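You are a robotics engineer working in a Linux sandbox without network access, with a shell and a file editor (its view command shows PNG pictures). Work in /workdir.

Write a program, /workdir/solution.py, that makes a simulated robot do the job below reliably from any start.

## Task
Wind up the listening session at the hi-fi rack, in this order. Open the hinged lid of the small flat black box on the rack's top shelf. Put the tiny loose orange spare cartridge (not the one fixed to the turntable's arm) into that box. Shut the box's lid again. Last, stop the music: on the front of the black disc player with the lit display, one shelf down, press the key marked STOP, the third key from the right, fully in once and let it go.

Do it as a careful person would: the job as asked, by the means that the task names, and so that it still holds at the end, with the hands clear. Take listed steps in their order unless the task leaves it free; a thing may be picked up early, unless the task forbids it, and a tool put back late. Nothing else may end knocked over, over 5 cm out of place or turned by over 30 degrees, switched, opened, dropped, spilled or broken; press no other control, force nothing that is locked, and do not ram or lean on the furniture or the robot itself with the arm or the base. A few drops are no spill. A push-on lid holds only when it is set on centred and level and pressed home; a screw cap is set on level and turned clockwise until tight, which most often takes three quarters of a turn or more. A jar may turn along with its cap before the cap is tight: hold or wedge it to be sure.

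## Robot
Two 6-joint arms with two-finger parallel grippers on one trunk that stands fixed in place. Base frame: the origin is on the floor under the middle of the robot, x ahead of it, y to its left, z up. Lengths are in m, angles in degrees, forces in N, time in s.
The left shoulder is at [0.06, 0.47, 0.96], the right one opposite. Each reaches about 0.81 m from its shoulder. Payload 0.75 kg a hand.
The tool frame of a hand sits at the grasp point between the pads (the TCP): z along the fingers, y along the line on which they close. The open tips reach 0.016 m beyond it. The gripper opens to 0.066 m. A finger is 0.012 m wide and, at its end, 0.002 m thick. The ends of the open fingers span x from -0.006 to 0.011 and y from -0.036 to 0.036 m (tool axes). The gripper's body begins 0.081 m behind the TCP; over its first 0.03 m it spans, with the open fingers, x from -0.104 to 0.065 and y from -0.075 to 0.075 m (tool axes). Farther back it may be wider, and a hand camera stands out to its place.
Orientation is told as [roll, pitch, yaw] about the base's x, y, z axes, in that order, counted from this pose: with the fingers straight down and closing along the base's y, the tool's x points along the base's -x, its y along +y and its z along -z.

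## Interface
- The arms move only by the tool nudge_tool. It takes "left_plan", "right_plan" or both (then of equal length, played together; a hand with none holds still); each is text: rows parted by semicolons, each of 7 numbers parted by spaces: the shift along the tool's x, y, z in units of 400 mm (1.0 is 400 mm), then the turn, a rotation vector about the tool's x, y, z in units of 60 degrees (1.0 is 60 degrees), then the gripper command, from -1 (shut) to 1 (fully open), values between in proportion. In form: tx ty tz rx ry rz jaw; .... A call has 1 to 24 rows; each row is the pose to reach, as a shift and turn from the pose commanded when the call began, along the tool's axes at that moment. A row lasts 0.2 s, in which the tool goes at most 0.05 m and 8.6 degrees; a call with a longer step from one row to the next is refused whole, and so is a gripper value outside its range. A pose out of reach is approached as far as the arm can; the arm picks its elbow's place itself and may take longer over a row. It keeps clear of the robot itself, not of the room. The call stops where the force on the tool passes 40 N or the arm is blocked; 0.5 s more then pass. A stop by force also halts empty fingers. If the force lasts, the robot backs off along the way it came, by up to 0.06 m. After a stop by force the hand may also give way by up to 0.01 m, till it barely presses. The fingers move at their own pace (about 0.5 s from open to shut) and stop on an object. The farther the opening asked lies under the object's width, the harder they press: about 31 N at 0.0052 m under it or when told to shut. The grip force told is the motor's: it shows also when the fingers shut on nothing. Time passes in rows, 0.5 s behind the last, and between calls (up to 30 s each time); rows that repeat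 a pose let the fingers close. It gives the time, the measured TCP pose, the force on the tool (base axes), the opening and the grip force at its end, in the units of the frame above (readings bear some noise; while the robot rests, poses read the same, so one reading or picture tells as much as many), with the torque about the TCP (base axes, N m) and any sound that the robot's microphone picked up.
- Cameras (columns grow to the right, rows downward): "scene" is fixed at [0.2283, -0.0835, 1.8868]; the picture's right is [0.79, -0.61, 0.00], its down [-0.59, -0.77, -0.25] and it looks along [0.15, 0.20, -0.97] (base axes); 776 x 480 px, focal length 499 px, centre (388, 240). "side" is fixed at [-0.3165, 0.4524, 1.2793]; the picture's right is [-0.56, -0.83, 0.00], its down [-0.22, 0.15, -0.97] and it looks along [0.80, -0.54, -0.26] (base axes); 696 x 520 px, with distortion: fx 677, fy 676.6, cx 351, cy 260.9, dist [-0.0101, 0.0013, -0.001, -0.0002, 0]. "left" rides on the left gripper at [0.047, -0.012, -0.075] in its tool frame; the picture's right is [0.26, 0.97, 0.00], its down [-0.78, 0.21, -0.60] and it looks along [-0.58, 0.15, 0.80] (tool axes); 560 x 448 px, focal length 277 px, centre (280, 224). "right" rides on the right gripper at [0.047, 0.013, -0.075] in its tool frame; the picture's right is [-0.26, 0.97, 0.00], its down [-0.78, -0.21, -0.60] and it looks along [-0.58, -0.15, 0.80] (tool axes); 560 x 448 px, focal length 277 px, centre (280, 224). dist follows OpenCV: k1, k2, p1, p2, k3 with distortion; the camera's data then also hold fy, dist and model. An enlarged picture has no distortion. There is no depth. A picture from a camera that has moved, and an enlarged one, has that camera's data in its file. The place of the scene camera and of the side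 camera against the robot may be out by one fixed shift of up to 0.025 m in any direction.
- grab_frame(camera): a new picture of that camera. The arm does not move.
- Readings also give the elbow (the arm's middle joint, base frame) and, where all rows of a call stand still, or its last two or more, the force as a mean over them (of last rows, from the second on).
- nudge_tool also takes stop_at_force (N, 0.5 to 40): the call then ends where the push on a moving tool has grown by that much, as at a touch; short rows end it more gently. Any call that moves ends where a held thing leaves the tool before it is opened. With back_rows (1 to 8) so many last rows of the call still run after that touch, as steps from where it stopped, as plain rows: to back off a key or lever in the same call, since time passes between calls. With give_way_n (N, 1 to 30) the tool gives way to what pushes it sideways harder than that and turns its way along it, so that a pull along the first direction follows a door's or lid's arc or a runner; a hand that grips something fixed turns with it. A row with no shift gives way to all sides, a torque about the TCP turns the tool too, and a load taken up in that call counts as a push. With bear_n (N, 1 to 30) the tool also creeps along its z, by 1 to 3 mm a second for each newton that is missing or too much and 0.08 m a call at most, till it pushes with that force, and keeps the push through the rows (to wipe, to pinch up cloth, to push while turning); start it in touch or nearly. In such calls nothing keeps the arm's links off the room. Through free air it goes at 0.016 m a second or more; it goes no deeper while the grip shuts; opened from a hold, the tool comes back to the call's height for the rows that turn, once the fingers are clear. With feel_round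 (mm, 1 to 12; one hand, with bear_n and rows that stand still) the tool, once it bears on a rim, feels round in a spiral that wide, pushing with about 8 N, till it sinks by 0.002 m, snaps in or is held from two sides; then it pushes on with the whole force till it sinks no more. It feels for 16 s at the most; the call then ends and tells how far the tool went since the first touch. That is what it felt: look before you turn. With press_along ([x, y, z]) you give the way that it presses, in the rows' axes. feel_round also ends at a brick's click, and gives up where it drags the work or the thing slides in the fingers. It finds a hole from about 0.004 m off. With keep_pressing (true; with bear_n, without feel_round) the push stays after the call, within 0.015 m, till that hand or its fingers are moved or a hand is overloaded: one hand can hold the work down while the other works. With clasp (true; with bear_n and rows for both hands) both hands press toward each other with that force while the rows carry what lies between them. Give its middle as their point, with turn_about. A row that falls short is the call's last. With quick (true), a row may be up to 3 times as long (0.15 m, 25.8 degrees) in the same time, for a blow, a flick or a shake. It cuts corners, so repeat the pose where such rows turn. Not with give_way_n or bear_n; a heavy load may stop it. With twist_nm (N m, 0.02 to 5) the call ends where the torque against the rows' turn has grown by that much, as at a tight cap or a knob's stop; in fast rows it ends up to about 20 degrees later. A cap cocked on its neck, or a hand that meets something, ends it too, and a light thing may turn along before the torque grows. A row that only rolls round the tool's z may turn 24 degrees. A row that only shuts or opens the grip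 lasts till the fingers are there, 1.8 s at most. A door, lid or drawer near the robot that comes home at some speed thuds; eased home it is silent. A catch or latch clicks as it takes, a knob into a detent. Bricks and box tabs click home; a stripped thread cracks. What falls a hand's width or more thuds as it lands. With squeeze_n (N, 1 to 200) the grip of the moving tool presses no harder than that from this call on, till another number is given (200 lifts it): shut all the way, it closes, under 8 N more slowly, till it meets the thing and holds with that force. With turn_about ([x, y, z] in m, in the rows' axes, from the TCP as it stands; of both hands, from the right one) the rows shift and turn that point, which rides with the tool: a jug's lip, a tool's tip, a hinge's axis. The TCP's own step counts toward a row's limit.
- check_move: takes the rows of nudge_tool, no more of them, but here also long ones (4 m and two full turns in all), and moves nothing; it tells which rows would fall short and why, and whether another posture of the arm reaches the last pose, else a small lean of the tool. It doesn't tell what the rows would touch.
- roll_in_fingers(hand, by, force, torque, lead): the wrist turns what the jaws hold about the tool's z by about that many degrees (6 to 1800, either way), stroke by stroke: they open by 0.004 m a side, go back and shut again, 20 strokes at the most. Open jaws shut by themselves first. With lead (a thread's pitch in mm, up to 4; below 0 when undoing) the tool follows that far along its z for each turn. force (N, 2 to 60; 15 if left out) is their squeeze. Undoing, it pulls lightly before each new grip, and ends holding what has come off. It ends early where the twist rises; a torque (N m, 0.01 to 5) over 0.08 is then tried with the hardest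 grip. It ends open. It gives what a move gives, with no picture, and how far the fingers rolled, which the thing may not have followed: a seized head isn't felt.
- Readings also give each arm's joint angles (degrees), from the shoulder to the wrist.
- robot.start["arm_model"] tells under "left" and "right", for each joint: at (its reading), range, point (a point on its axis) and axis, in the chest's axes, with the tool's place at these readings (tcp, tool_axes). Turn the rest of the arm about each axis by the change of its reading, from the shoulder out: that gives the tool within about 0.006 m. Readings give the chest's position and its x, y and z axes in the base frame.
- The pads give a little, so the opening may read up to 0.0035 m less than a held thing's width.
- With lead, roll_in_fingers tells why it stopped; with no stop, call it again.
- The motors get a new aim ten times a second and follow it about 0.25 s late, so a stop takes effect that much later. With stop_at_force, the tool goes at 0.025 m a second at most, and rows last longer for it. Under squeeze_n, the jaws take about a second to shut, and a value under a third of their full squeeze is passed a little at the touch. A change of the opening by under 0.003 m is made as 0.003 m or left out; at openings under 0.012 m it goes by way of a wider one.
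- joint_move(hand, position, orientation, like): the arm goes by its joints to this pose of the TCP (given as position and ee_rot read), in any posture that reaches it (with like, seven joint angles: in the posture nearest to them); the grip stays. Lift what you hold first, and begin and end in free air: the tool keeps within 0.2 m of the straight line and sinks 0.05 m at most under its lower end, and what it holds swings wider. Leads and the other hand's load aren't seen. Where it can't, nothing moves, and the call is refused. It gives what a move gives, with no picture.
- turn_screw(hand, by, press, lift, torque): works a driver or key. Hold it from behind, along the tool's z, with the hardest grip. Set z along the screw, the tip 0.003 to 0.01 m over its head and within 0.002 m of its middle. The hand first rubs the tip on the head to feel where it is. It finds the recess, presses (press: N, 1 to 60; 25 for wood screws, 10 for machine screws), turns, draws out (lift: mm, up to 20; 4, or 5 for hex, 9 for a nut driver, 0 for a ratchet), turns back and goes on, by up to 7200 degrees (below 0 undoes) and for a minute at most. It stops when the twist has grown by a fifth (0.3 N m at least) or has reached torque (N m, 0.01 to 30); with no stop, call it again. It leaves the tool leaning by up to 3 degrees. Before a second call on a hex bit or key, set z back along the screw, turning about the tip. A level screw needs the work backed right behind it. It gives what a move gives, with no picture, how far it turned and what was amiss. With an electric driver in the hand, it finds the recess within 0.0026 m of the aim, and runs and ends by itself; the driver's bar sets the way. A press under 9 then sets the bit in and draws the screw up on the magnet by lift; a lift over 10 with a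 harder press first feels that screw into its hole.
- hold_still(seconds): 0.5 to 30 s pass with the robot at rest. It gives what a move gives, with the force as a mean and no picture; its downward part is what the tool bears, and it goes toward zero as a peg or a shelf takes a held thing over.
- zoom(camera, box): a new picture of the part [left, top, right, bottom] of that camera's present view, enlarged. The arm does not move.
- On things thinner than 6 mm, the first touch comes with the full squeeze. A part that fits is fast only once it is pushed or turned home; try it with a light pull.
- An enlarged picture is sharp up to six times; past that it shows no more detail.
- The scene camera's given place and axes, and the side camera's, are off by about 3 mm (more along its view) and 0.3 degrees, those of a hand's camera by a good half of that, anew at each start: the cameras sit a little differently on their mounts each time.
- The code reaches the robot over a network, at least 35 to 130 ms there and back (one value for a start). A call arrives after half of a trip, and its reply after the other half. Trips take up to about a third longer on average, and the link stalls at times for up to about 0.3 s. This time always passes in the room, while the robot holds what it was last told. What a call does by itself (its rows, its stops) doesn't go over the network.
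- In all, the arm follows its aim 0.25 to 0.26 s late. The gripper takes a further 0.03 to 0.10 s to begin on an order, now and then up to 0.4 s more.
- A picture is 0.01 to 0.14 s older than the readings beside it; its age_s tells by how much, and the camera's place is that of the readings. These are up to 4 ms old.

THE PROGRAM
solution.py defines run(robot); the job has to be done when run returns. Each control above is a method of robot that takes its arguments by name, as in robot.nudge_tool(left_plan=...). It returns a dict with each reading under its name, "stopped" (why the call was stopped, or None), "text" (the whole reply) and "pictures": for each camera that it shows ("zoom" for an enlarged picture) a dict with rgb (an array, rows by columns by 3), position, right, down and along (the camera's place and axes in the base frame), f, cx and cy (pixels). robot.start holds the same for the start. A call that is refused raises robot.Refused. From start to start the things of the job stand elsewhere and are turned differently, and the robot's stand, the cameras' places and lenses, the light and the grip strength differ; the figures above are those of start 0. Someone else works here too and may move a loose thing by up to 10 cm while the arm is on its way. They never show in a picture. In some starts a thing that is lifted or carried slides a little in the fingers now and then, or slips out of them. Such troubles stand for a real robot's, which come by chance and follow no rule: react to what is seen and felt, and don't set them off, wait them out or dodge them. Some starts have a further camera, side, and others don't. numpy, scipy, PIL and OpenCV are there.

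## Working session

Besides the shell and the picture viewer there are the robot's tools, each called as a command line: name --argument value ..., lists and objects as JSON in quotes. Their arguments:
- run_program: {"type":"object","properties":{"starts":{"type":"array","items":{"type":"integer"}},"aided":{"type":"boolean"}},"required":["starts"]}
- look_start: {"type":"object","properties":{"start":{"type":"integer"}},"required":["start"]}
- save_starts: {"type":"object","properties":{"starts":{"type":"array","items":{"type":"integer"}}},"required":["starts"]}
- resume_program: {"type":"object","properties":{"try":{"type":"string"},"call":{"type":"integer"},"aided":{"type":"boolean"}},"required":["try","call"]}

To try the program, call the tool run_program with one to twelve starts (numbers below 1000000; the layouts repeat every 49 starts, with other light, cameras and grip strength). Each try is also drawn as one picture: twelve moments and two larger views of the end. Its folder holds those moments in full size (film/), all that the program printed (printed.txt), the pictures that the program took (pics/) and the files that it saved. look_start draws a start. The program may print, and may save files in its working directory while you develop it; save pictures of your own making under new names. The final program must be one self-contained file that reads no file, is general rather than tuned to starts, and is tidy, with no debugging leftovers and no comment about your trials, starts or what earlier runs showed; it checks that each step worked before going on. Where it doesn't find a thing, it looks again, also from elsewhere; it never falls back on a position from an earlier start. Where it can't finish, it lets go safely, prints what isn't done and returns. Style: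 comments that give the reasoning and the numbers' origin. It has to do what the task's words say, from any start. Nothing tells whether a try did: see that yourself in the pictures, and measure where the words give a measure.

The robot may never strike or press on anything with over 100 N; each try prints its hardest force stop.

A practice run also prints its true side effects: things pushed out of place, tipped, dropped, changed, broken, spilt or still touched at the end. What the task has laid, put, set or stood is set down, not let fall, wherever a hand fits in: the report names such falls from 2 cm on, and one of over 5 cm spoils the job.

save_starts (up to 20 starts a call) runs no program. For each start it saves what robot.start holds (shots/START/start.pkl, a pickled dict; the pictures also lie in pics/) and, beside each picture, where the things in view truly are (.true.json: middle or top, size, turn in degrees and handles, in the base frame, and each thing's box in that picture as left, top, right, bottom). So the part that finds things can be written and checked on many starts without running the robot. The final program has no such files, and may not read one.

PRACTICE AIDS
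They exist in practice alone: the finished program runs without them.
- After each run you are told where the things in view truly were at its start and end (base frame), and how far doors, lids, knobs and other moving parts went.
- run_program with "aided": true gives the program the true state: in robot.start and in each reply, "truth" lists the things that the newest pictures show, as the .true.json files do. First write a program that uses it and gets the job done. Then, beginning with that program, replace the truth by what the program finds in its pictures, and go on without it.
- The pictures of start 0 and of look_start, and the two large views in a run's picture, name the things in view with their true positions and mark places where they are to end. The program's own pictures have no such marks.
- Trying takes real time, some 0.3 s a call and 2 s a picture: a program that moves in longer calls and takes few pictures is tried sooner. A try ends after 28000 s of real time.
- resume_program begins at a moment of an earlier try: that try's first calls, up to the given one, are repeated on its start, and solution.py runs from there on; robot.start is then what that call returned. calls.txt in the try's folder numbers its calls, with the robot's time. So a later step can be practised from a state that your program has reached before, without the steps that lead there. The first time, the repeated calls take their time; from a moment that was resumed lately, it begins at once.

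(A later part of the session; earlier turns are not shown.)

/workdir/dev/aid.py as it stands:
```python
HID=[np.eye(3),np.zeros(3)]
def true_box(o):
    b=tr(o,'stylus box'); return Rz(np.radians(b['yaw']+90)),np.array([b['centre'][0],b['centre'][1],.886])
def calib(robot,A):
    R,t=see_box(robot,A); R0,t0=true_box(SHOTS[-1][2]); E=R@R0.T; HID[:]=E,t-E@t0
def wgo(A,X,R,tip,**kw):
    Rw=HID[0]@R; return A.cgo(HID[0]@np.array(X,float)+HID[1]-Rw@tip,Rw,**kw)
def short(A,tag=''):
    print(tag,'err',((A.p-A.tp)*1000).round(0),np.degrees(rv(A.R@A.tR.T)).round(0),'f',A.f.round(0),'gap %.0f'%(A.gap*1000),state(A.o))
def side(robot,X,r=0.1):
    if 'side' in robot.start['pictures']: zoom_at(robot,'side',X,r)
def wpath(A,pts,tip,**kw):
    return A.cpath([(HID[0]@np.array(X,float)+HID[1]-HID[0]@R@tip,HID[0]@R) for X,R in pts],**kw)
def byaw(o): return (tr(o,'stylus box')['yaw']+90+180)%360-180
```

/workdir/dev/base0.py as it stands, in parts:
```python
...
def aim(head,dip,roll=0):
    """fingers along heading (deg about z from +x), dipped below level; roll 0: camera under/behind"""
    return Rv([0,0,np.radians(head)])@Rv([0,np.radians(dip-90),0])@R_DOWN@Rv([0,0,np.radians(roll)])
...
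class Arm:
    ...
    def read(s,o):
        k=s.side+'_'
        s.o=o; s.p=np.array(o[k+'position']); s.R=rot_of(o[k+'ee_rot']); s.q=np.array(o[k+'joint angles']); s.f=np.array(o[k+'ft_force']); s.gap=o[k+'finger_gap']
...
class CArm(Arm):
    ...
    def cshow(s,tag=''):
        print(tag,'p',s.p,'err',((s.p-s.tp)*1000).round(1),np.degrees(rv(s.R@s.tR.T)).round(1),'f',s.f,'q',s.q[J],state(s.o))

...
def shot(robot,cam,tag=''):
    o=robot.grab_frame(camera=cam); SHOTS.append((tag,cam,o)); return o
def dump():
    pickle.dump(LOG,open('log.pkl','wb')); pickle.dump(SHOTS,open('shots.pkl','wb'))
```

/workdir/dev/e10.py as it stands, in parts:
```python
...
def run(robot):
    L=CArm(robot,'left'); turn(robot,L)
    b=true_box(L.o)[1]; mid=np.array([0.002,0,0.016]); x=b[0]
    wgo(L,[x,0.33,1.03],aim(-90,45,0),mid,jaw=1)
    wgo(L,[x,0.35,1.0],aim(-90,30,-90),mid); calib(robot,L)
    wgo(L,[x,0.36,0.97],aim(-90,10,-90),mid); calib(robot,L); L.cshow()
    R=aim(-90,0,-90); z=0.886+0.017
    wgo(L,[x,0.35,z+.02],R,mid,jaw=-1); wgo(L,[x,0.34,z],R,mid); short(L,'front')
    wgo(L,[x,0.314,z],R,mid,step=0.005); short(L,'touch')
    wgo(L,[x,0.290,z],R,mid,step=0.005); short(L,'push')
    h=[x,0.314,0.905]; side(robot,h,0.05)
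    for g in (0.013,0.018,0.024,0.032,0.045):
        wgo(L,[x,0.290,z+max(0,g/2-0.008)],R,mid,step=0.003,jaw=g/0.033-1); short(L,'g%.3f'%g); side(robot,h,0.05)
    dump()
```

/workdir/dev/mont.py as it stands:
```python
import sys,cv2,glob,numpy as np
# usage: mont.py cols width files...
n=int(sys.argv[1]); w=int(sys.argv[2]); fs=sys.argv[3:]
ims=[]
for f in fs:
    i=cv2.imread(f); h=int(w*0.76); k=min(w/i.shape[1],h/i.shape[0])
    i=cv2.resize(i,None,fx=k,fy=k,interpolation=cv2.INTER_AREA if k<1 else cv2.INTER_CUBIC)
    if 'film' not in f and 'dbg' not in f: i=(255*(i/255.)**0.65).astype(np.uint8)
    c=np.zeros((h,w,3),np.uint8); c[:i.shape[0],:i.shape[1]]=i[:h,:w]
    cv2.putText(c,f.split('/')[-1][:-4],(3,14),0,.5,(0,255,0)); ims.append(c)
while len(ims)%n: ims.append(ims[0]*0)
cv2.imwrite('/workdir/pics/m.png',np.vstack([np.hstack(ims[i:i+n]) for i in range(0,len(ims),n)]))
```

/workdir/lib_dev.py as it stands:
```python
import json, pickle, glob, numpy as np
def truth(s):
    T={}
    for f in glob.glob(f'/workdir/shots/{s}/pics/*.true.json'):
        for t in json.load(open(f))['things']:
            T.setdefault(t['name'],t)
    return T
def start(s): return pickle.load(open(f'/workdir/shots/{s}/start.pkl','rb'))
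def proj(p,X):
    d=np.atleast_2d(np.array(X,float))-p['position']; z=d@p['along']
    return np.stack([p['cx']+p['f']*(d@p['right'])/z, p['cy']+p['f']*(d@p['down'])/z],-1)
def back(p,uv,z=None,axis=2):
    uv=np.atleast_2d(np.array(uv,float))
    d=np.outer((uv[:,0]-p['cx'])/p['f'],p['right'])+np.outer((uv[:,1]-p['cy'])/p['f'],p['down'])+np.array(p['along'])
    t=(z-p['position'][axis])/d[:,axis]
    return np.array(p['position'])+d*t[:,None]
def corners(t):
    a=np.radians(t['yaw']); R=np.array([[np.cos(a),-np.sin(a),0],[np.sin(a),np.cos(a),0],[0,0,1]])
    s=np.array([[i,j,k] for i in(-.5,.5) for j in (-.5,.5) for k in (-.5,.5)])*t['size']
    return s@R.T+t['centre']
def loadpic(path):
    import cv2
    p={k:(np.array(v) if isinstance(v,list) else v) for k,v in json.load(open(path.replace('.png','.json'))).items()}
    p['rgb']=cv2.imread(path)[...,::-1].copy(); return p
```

View /workdir/pics/m.png

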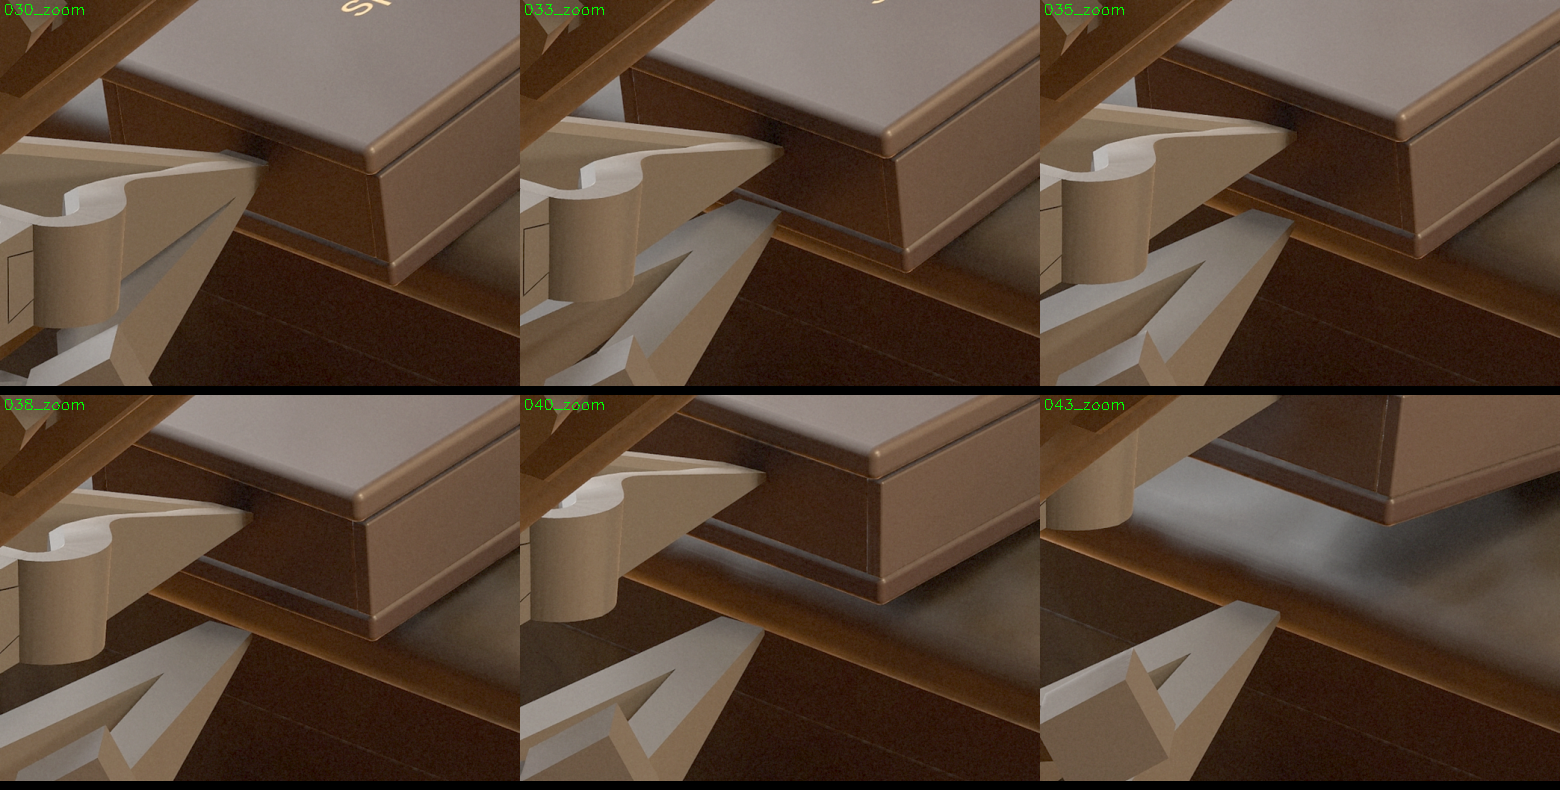

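```bash
cd /workdir; python3 - <<'E'
s=open('dev/e10.py').read()
s=s.replace("wgo(L,[x,0.36,0.97],aim(-90,10,-90),mid); calib(robot,L); L.cshow()","wgo(L,[x,0.36,0.97],aim(-90,10,-90),mid)")
s=s.replace("R=aim(-90,0,-90); z=0.886+0.017","R=aim(-90,-4,-90); z=0.886+0.019")
s=s.replace("0.290","0.296")
open('dev/e10.py','w').write(s)
E
cat dev/base0.py dev/vis0.py dev/aid.py dev/e10.py > solution.py
```

```text
(no output)
```

run_program --starts '[8]' --aided true

```text
start 8: the program ran to its end; ended at 59 s after 32 calls; force stops 0; side effects: stylus box was pushed out of place; stylus box is still touched; stylus box lid is still touched; picture: runs/017_start8/film.png
truly, at the start (base frame, m): stylus box lid middle [0.479, 0.245, 0.916], turned to -0.0 degrees (shut 0.0, open 105.0); spare cartridge middle [0.453, -0.16, 0.893], turned -21.0 degrees; stylus box middle [0.48, 0.245, 0.899], turned -90.0 degrees; disc player stop key middle [0.498, -0.158, 0.701], slid to -0.0 (shut 0.0, open 0.002); brass weight middle [0.515, 0.136, 0.986], turned -90.0 degrees; black turntable speed key middle [0.515, -0.171, 0.98], slid to -0.0 (shut 0.0, open 0.002); black turntable start key middle [0.515, -0.211, 0.98], slid to -0.0 (shut 0.0, open 0.002); turntable lid middle [0.671, -0.046, 1.028], turned to -0.0 degrees (shut 0.0, open 75.0); record middle [0.69, 0.004, 0.995], turned -90.0 degrees; black turntable platter middle [0.69, 0.004, 0.981], turned to -0.0 degrees (shut 0.0, open 360.0); black turntable middle [0.677, -0.046, 0.952], turned -90.0 degrees
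truly, at the end (base frame, m): stylus box lid middle [0.533, 0.256, 0.936], turned to 12.7 degrees (shut 0.0, open 105.0); spare cartridge middle [0.453, -0.16, 0.893], turned -21.0 degrees; stylus box middle [0.533, 0.253, 0.906], turned 180.0 degrees; disc player stop key middle [0.498, -0.158, 0.701], slid to -0.0 (shut 0.0, open 0.002); brass weight middle [0.515, 0.136, 0.986], turned -90.0 degrees; black turntable speed key middle [0.515, -0.171, 0.98], slid to -0.0 (shut 0.0, open 0.002); disc player power key middle [0.498, 0.135, 0.675], slid to -0.0 (shut 0.0, open 0.002); black turntable start key middle [0.515, -0.211, 0.98], slid to -0.0 (shut 0.0, open 0.002); disc tray middle [0.591, 0.075, 0.726], slid to 0.0 (shut 0.0, open 0.15); black turntable platter middle [0.69, 0.004, 0.981], turned to 0.0 degrees (shut 0.0, open 360.0); record middle [0.69, 0.004, 0.995], turned -90.0 degrees; turntable lid middle [0.671, -0.046, 1.028], turned to -0.0 degrees (shut 0.0, open 75.0); black turntable middle [0.677, -0.046, 0.952], turned -90.0 degrees; disc player open key middle [0.498, -0.03, 0.701], slid to -0.0 (shut 0.0, open 0.002)
truly, parts that move: stylus box lid turns from 0 (shut) to 105 (open) degrees: -0 at the start, -0 to 12.7 on the way, 12.7 at the end; disc player stop key slides from 0 (shut) to 2 (open) mm: -0 at the start, -0 to -0 on the way, -0 at the end; black turntable speed key slides from 0 (shut) to 2 (open) mm: -0 at the start, -0 to -0 on the way, -0 at the end; black turntable start key slides from 0 (shut) to 2 (open) mm: -0 at the start, -0 to -0 on the way, -0 at the end; turntable lid turns from 0 (shut) to 75 (open) degrees: -0 at the start, -0 to -0 on the way, -0 at the end; black turntable platter turns from 0 (shut)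 to 360 (open) degrees: -0 at the start, -0 to -0 on the way, 0 at the end; disc player power key slides from 0 (shut) to 2 (open) mm: -0 at the start, -0 to -0 on the way, -0 at the end; disc tray slides from 0 (shut) to 150 (open) mm: 0 at the start, 0 to 0 on the way, 0 at the end
see 0.87 hidden rot [ 2.7 -2.7 -0.5] tcp [ 0.4 -1.5  3.3] err 0.2
up err [-0.  0. -5.] [-0.  1. -0.] f [-0. -1. -8.] gap 61 box [0.532, 0.266, 0.899] yaw -127.0 tilt 0 lid -0.0
up err [-1. -1. -5.] [-0.  1.  0.] f [ 0. -1. -7.] gap 61 box [0.531, 0.263, 0.899] yaw -174.0 tilt 0 lid -0.0
see 0.88 hidden rot [ 3.1 -0.5  0.5] tcp [-2.  -4.6 -9.6] err 0.4
front err [-2. -1. -4.] [-1.  1. -0.] f [0. 1. 4.] gap 0 box [0.531, 0.263, 0.899] yaw -174.0 tilt 0 lid -0.0
touch err [ 2. 10. -7.] [-1.  1.  1.] f [ 16.  11. -11.] gap 0 box [0.533, 0.256, 0.899] yaw -176.0 tilt 0 lid -0.0
push err [ 4. 25. -9.] [-1.  1.  3.] f [  5.  24. -10.] gap 0 box [0.531, 0.253, 0.901] yaw 180.0 tilt 2 lid -0.0
g0.013 err [ 6. 25. -3.] [-1.  1.  3.] f [-8. 22. -5.] gap 13 box [0.532, 0.253, 0.901] yaw 180.0 tilt 2 lid -0.0
g0.018 err [ 6. 25. -2.] [-1.  1.  3.] f [ 7. 24. -7.] gap 17 box [0.532, 0.253, 0.901] yaw 180.0 tilt 2 lid 2.5
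g0.024 err [ 7. 25. -2.] [-1.  1.  3.] f [-4. 22. -6.] gap 24 box [0.533, 0.253, 0.902] yaw 180.0 tilt 4 lid 5.1
g0.032 err [ 6. 25. -6.] [-0.  1.  3.] f [ 2. 19. -7.] gap 32 box [0.533, 0.253, 0.902] yaw 180.0 tilt 4 lid 7.2
g0.045 err [ 6. 23. -8.] [-0.  1.  3.] f [  4.  20. -11.] gap 45 box [0.533, 0.253, 0.906] yaw 180.0 tilt 8 lid 12.7
```

```bash
cd /workdir; python3 dev/mont.py 3 480 $(ls runs/017_start8/pics/*zoom.png)
```

```text
(no output)
```

View /workdir/pics/m.png

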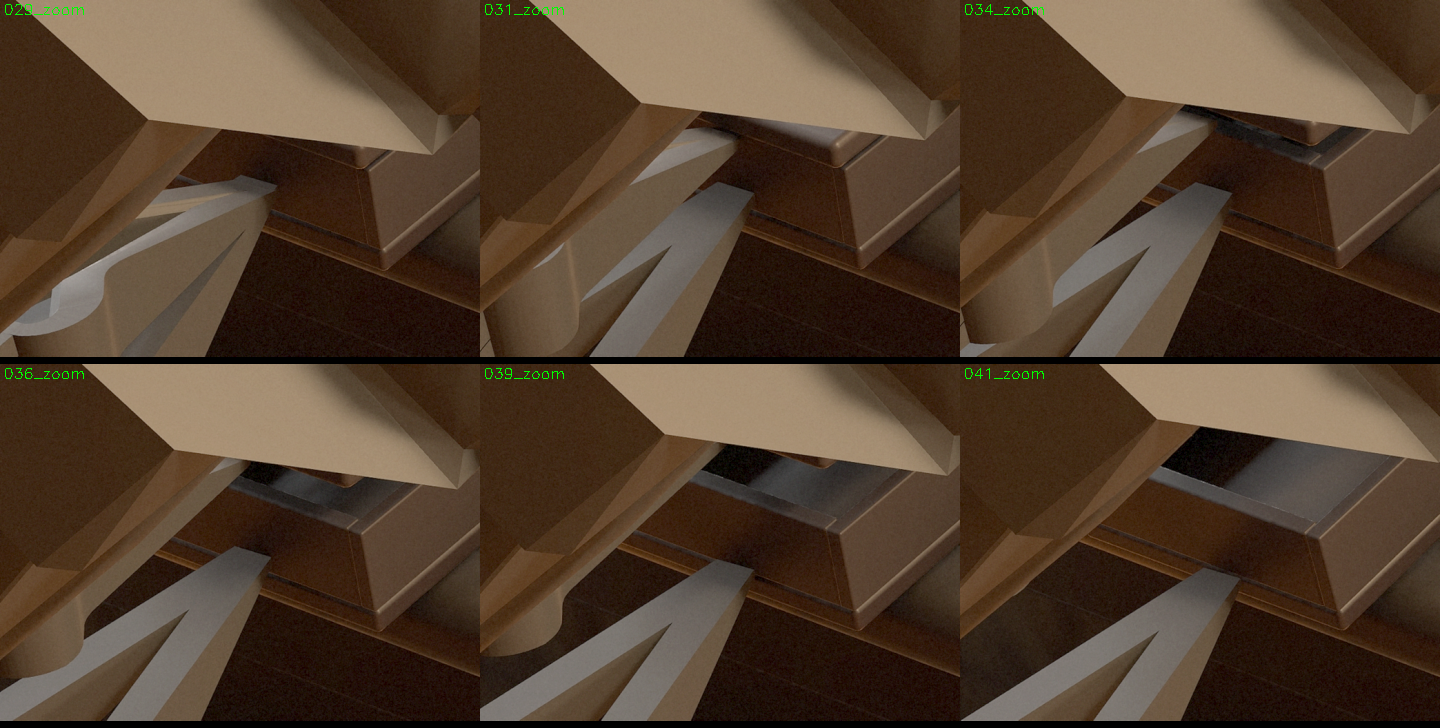

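```bash
cd /workdir; python3 - <<'E'
s=open('dev/e10.py').read()
s=s[:s.index("    R=aim(-90,-4,-90)")]
s+='''    R=aim(-90,-4,-90); z=0.886+0.021
    wgo(L,[x,0.35,z+.02],R,mid,jaw=-1); wgo(L,[x,0.34,z],R,mid); short(L,'front')
    wgo(L,[x,0.305,z],R,mid,step=0.008); short(L,'push')
    h=[x,0.28,0.93]
    wgo(L,[x,0.305,z+0.008],R,mid,step=0.003,jaw=0.032/0.033-1); short(L,'g32'); print(L.o['text'][-200:])
    wgo(L,[x,0.335,z+0.008],R,mid,step=0.01); short(L,'back'); shot(robot,'left')
    R=aim(-90,5,-90); z=0.912+0.005
    wgo(L,[x,0.335,z],R,mid,jaw=-1,hold=4); shot(robot,'left')
    wgo(L,[x,0.30,z],R,mid,step=0.006); short(L,'in')
    wgo(L,[x,0.30,z+0.02],R,mid,step=0.006); short(L,'lift')
    wgo(L,[x,0.30,z],R,mid,step=0.006); short(L,'down')
    wgo(L,[x,0.295,z+0.015],R,mid,step=0.006,jaw=0); short(L,'half')
    wgo(L,[x,0.295,z+0.031],aim(-90,15,-90),mid,step=0.006,jaw=1); short(L,'full'); shot(robot,'left'); side(robot,h,0.12)
    low=np.array([0.002,0.033,0.016])
    for y,zz,d in ((0.29,0.908,25),(0.27,0.903,30),(0.255,0.900,32),(0.245,0.900,32),(0.235,0.900,32)):
        wgo(L,[x,y,zz],aim(-90,d,-90),low,step=0.006); short(L,'y%.3f'%y)
    shot(robot,'left'); side(robot,h,0.12)
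    wgo(L,[x,0.30,0.96],aim(-90,32,-90),low,step=0.01); short(L,'out'); shot(robot,'left')
    dump()
'''
open('dev/e11.py','w').write(s)
E
python3 -c "
exec(open('dev/base0.py').read()); print(aim(-90,0,-90))"
cat dev/base0.py dev/vis0.py dev/aid.py dev/e11.py > solution.py
```

```text
[[-1.  0.  0.]
 [-0.  0. -1.]
 [-0. -1. -0.]]
```

run_program --starts '[8]' --aided true

```text
start 8: the program ran to its end; ended at 70 s after 36 calls; force stops 1, the hardest at 40 N; side effects: stylus box was pushed out of place; stylus box is still touched; picture: runs/018_start8/film.png
truly, at the start (base frame, m): stylus box lid middle [0.479, 0.245, 0.916], turned to -0.0 degrees (shut 0.0, open 105.0); spare cartridge middle [0.453, -0.16, 0.893], turned -21.0 degrees; stylus box middle [0.48, 0.245, 0.899], turned -90.0 degrees; disc player stop key middle [0.498, -0.158, 0.701], slid to -0.0 (shut 0.0, open 0.002); brass weight middle [0.515, 0.136, 0.986], turned -90.0 degrees; black turntable speed key middle [0.515, -0.171, 0.98], slid to -0.0 (shut 0.0, open 0.002); black turntable start key middle [0.515, -0.211, 0.98], slid to -0.0 (shut 0.0, open 0.002); turntable lid middle [0.671, -0.046, 1.028], turned to -0.0 degrees (shut 0.0, open 75.0); record middle [0.69, 0.004, 0.995], turned -90.0 degrees; black turntable platter middle [0.69, 0.004, 0.981], turned to -0.0 degrees (shut 0.0, open 360.0); black turntable middle [0.677, -0.046, 0.952], turned -90.0 degrees
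truly, at the end (base frame, m): stylus box lid middle [0.54, 0.246, 0.951], turned to 35.4 degrees (shut 0.0, open 105.0); spare cartridge middle [0.453, -0.16, 0.893], turned -21.0 degrees; stylus box middle [0.54, 0.258, 0.899], turned 180.0 degrees; disc player stop key middle [0.498, -0.158, 0.701], slid to -0.0 (shut 0.0, open 0.002); brass weight middle [0.515, 0.136, 0.986], turned -90.0 degrees; black turntable speed key middle [0.515, -0.171, 0.98], slid to -0.0 (shut 0.0, open 0.002); black turntable start key middle [0.515, -0.211, 0.98], slid to -0.0 (shut 0.0, open 0.002); disc player power key middle [0.498, 0.135, 0.675], slid to -0.0 (shut 0.0, open 0.002); disc tray middle [0.591, 0.075, 0.726], slid to 0.0 (shut 0.0, open 0.15); black turntable platter middle [0.69, 0.004, 0.981], turned to 0.0 degrees (shut 0.0, open 360.0); record middle [0.69, 0.004, 0.995], turned -90.0 degrees; black turntable middle [0.677, -0.046, 0.952], turned -90.0 degrees; turntable lid middle [0.671, -0.046, 1.028], turned to -0.0 degrees (shut 0.0, open 75.0); disc player open key middle [0.498, -0.03, 0.701], slid to -0.0 (shut 0.0, open 0.002)
truly, parts that move: stylus box lid turns from 0 (shut) to 105 (open) degrees: -0 at the start, -0 to 36.2 on the way, 35.4 at the end; disc player stop key slides from 0 (shut) to 2 (open) mm: -0 at the start, -0 to -0 on the way, -0 at the end; black turntable speed key slides from 0 (shut) to 2 (open) mm: -0 at the start, -0 to -0 on the way, -0 at the end; black turntable start key slides from 0 (shut) to 2 (open) mm: -0 at the start, -0 to -0 on the way, -0 at the end; turntable lid turns from 0 (shut) to 75 (open) degrees: -0 at the start, -0 to -0 on the way, -0 at the end; black turntable platter turns from 0 (shut) to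 360 (open) degrees: -0 at the start, -0 to -0 on the way, 0 at the end; disc player power key slides from 0 (shut) to 2 (open) mm: -0 at the start, -0 to -0 on the way, -0 at the end; disc tray slides from 0 (shut) to 150 (open) mm: 0 at the start, 0 to 0 on the way, 0 at the end
see 0.87 hidden rot [ 2.7 -2.7 -0.5] tcp [ 0.3 -1.4  3.5] err 0.2
up err [-0. -0. -5.] [-0.  1. -0.] f [-1. -0. -7.] gap 61 box [0.532, 0.265, 0.899] yaw -129.0 tilt 0 lid -0.0
up err [-1. -1. -4.] [-0.  1. -0.] f [ 0. -0. -8.] gap 61 box [0.53, 0.261, 0.899] yaw -176.0 tilt 0 lid -0.0
see 0.88 hidden rot [ 2.8 -1.1  0.4] tcp [ -2.6  -5.6 -11.2] err 0.5
front err [ 0. -1. -1.] [-1.  0. -0.] f [-14.  -2.   6.] gap 0 box [0.53, 0.261, 0.899] yaw -176.0 tilt 0 lid -0.0
push err [ 4. 15. -6.] [-1.  1.  2.] f [ 17.  14. -11.] gap 0 box [0.533, 0.254, 0.899] yaw -179.0 tilt 0 lid -0.0
g32 err [ 5. 14. -5.] [-1.  1.  2.] f [ 9. 13. -8.] gap 32 box [0.533, 0.253, 0.903] yaw -180.0 tilt 5 lid 8.9
, -0.272, 1.1668]
left joints allow a turn about the tool's z of: [130.0, -210.0]
chest position: [0.0003, 0.0004, 0.9601]
chest axes: [[1.0, 0.0, -0.0001], [0.0, 1.0, -0.0003], [0.0001, 0.0003, 1.0]]
back err [ 1. -1.  1.] [-1.  0. -0.] f [-5. -3. -2.] gap 32 box [0.53, 0.255, 0.899] yaw 180.0 tilt 0 lid 6.5
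in err [ 1. 17. -9.] [-0.  1.  1.] f [ 11.  18. -10.] gap 0 box [0.534, 0.254, 0.899] yaw 180.0 tilt 0 lid 2.5
lift err [ 4. 15. -5.] [-0.  1.  2.] f [-5. 14. -6.] gap 0 box [0.537, 0.257, 0.911] yaw 180.0 tilt 11 lid 2.5
down err [ 5. 17. -1.] [-0.  0.  2.] f [-13.  13.   4.] gap 0 box [0.538, 0.255, 0.902] yaw 180.0 tilt 3 lid 2.5
half err [  5.  21. -12.] [-0.  2.  3.] f [ 16.  21. -11.] gap 33 box [0.538, 0.256, 0.902] yaw -180.0 tilt 3 lid 11.2
full err [  3.  14. -10.] [0. 1. 1.] f [-3. 10. -9.] gap 66 box [0.538, 0.258, 0.909] yaw 180.0 tilt 5 lid 24.3
y0.290 err [ 7. 24. -9.] [1. 1. 2.] f [ 0. 18. -7.] gap 66 box [0.538, 0.257, 0.9] yaw -180.0 tilt 1 lid 33.9
y0.270 err [ 12.  44. -12.] [1. 1. 4.] f [-3. 27. -8.] gap 66 box [0.538, 0.257, 0.9] yaw 180.0 tilt 1 lid 34.8
y0.255 err [ 19.  59. -11.] [1. 0. 6.] f [-10.  35.  -8.] gap 66 box [0.539, 0.257, 0.901] yaw 180.0 tilt 2 lid 36.2
STOP stopped in row 16 (left hand): the force on the tool passed its limit at 40 N (the readings are from after the stop); the commanded pose is now the measured one
```

```bash
cd /workdir; python3 dev/mont.py 4 400 $(ls runs/018_start8/pics/*.png | tail -7)
```

```text
(no output)
```

View /workdir/pics/m.png

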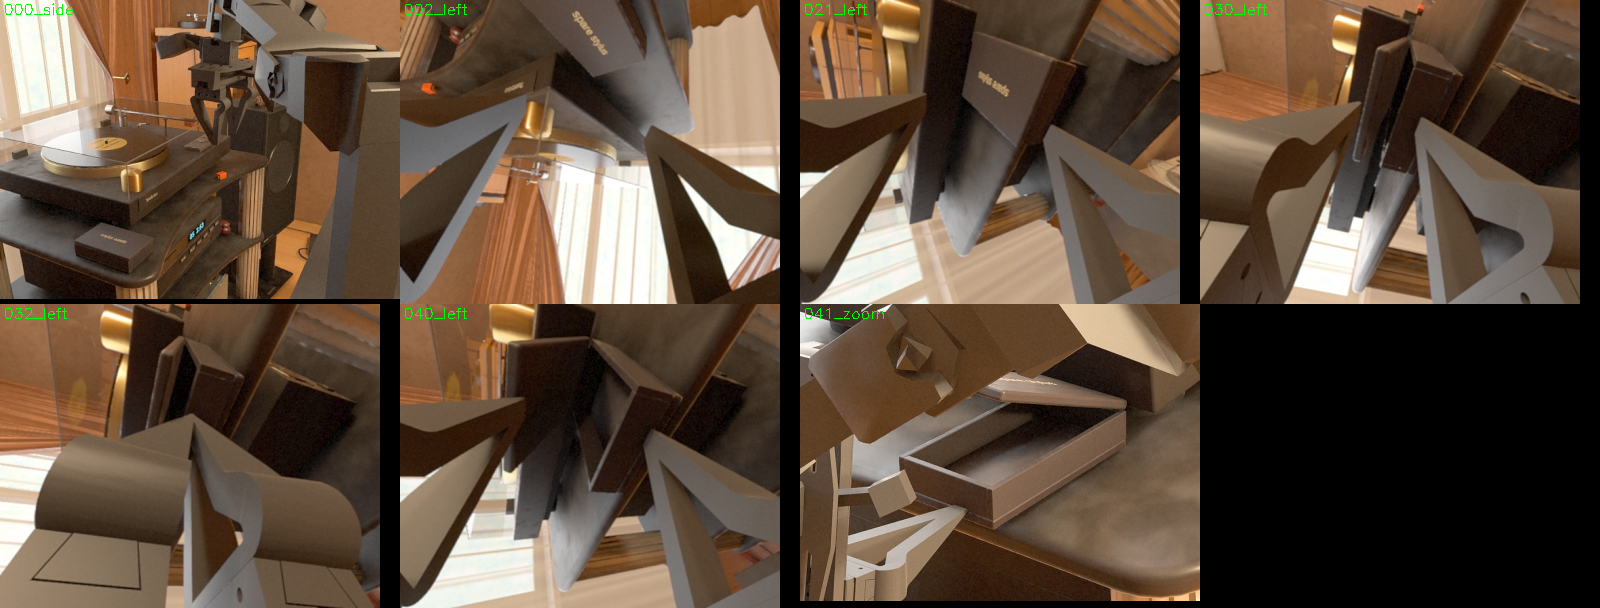

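```bash
cd /workdir; python3 -c "
from lib_dev import *
import cv2; print(cv2.__version__, hasattr(cv2,'SIFT_create'))
s=start(0); print(s.keys()); import pprint; pprint.pprint(s['arm_model']['right'],width=200,compact=True)
for k in range(30):
    s=start(k); print(k,s['chest position'],np.round(s['left_joint angles'])[[0,1,3,4,5,6]],np.round(s['right_joint angles'])[[0,1,3,4,5,6]],np.round(s['pictures']['scene']['position'],2))
" | cut -c1-230 | head -60; python3 dev/mont.py 3 520 shots/{3,12,18,20,24,25}/pics/000_side.png
```

```text
4.12.0 True
dict_keys(['stopped', 'text', 'clock', 'left_position', 'left_ee_rot', 'left_ft_force', 'left_ft_torque', 'left_finger_gap', 'left_grip_force', 'left_joint angles', 'left_elbow', 'right_position', 'right_ee_rot', 'right_ft_force',
{'at': [0.02, -19.19, 0.0, 90.73, -0.15, 108.96, -0.25],
 'axis': [[0.0, 0.0, 1.0], [-0.0003, 1.0, 0.0], [0.0, 0.0, 0.0], [-0.0003, 1.0, 0.0], [0.9486, 0.0003, 0.3166], [0.0005, 1.0, -0.0025], [-0.0088, -0.0025, -1.0]],
 'point': [[0.06, -0.47, -0.0481], [0.06, -0.47, 0.0], [0.06, -0.47, 0.0], [0.0176, -0.47, 0.3029], [0.2073, -0.47, 0.3662], [0.3022, -0.4699, 0.3979], [0.3013, -0.4702, 0.2932]],
 'range': [[-175.0, 175.0], [-104.0, 70.0], [0.0, 0.0], [2.0, 178.0], [-175.0, 175.0], [-105.0, 126.0], [-175.0, 175.0]],
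 'slides': [False, False, False, False, False, False, False],
 'tcp': [0.3005, -0.4704, 0.1982],
 'tool_axes': [[-1.0, -0.003, 0.008], [-0.003, 1.0, -0.0024], [-0.008, -0.0025, -1.0]]}
0 [0.0, -0.0001, 0.96] [ 37.  -6.  82.   0. 105.  37.] [  0. -19.  91.  -0. 109.  -0.] [ 0.23 -0.08  1.89]
1 [0.0002, 0.0001, 0.9599] [ 50.   7.  66.   0. 107.  50.] [ 60.  20.  48.   0. 113.  60.] [ 0.14 -0.19  1.74]
2 [0.0001, -0.0, 0.9598] [ 50.   9.  64.   0. 108.  50.] [ 61.  28.  34.   0. 118.  61.] [ 0.16 -0.23  1.77]
3 [-0.0, -0.0001, 0.9599] [ 49.  -4.  74.   0. 111.  49.] [  0. -19.  91.  -0. 109.   0.] [ 0.01 -0.14  1.83]
4 [0.0, 0.0001, 0.9599] [ 50.   4.  70.   0. 106.  49.] [ 60.  19.  49.  -0. 113.  60.] [ 0.18 -0.12  1.77]
5 [-0.0, 0.0, 0.96] [ 16. -15.  91.   0. 104.  16.] [  0. -19.  91.   0. 109.   0.] [0.08 0.03 1.88]
6 [-0.0001, -0.0, 0.9601] [ 37.  -7.  83.   0. 104.  37.] [  0. -19.  91.   0. 109.  -0.] [ 0.03 -0.14  1.83]
7 [0.0, 0.0, 0.9599] [ 49.   3.  71.   0. 106.  49.] [ 60.  22.  44.   0. 114.  60.] [ 0.16 -0.28  1.75]
8 [0.0002, 0.0001, 0.9601] [ 49.   3.  72.   0. 106.  49.] [ 62.  36.  20.   0. 124.  61.] [ 0.1  -0.14  2.11]
9 [-0.0001, -0.0, 0.9601] [ 49.   3.  65.   0. 113.  49.] [ 61.  28.  35.   0. 118.  61.] [ 0.24 -0.2   1.77]
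10 [0.0001, 0.0, 0.9598] [ 49.   0.  75.   0. 106.  49.] [  0. -19.  91.  -0. 109.   0.] [ 0.28 -0.02  1.88]
11 [-0.0001, -0.0, 0.96] [-57. -15.  93.  -0. 104. -56.] [  0. -19.  91.  -0. 109.  -0.] [0.24 0.02 2.03]
12 [0.0002, 0.0001, 0.9599] [ 49.  -2.  71.   0. 111.  49.] [ 61.  30.  31.   0. 120.  61.] [0.41 0.48 2.07]
13 [0.0, -0.0002, 0.9602] [ 49.   2.  73.   0. 106.  49.] [ 61.  31.  29.   0. 121.  61.] [ 0.26 -0.09  1.8 ]
14 [0.0, -0.0, 0.9598] [ 37.  -7.  76.   0. 112.  36.] [  0. -19.  91.   0. 109.  -0.] [ 0.03 -0.06  1.82]
15 [-0.0001, 0.0, 0.9599] [ 37.  -9.  85.  -0. 104.  37.] [  0. -19.  91.  -0. 109.  -0.] [0.32 0.13 1.88]
16 [0.0, 0.0001, 0.96] [ 37.  -6.  78.  -0. 109.  37.] [ -0. -19.  91.   0. 109.  -0.] [0.1  0.03 1.85]
17 [-0.0001, -0.0001, 0.96] [ 38.  -4.  80.   0. 105.  37.] [  0. -19.  91.  -0. 109.  -0.] [ 0.11 -0.18  1.85]
18 [-0.0, -0.0, 0.96] [ 49.   4.  70.   0. 106.  49.] [ 61.  29.  32.   0. 119.  61.] [ 0.04 -0.06  1.78]
19 [-0.0001, -0.0002, 0.9598] [ 37.  -6.  82.   0. 105.  37.] [  0. -19.  91.   0. 109.  -0.] [ 0.09 -0.16  1.86]
20 [0.0002, -0.0, 0.9599] [ 24. -16.  92.  -0. 105.  24.] [ -0. -19.  91.   0. 109.   0.] [-0.05 -0.09  1.84]
21 [0.0, -0.0, 0.9601] [ 49.   0.  75.   0. 106.  49.] [  0. -19.  91.  -0. 109.  -0.] [ 0.04 -0.2   1.85]
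22 [0.0002, 0.0001, 0.9603] [-58. -15.  93.  -0. 104. -58.] [ -0. -19.  91.   0. 109.   0.] [-0.1   0.17  2.3 ]
23 [-0.0001, -0.0002, 0.9599] [ 49.   1.  74.   0. 106.  49.] [ 61.  25.  39.   0. 116.  61.] [ 0.2  -0.04  1.79]
24 [0.0001, 0.0, 0.9601] [ 61.  29.  32.   0. 119.  61.] [ 60.  11.  61.   0. 109.  60.] [ 0.26 -0.2   1.8 ]
25 [-0.0, 0.0001, 0.9598] [-51. -15.  92.   0. 104. -51.] [ 61.  25.  40.   0. 116.  61.] [0.08 0.19 1.9 ]
26 [0.0, 0.0001, 0.9601] [ 32.  -5.  80.   0. 105.  32.] [  0. -19.  91.   0. 109.   0.] [ 0.22 -0.2   1.89]
27 [-0.0001, -0.0001, 0.96] [-57. -15.  92.  -0. 104. -57.] [ -0. -19.  91.  -0. 109.   0.] [0.12 0.32 1.98]
28 [-0.0002, 0.0, 0.96] [ 49.  -3.  78.   0. 105.  49.] [  0. -19.  91.   0. 109.  -0.] [ 0.32 -0.02  1.87]
29 [0.0001, -0.0, 0.9601] [ 50.   6.  68.   0. 107.  50.] [ 61.  26.  37.   0. 117.  61.] [ 0.29 -0.24  1.76]
```

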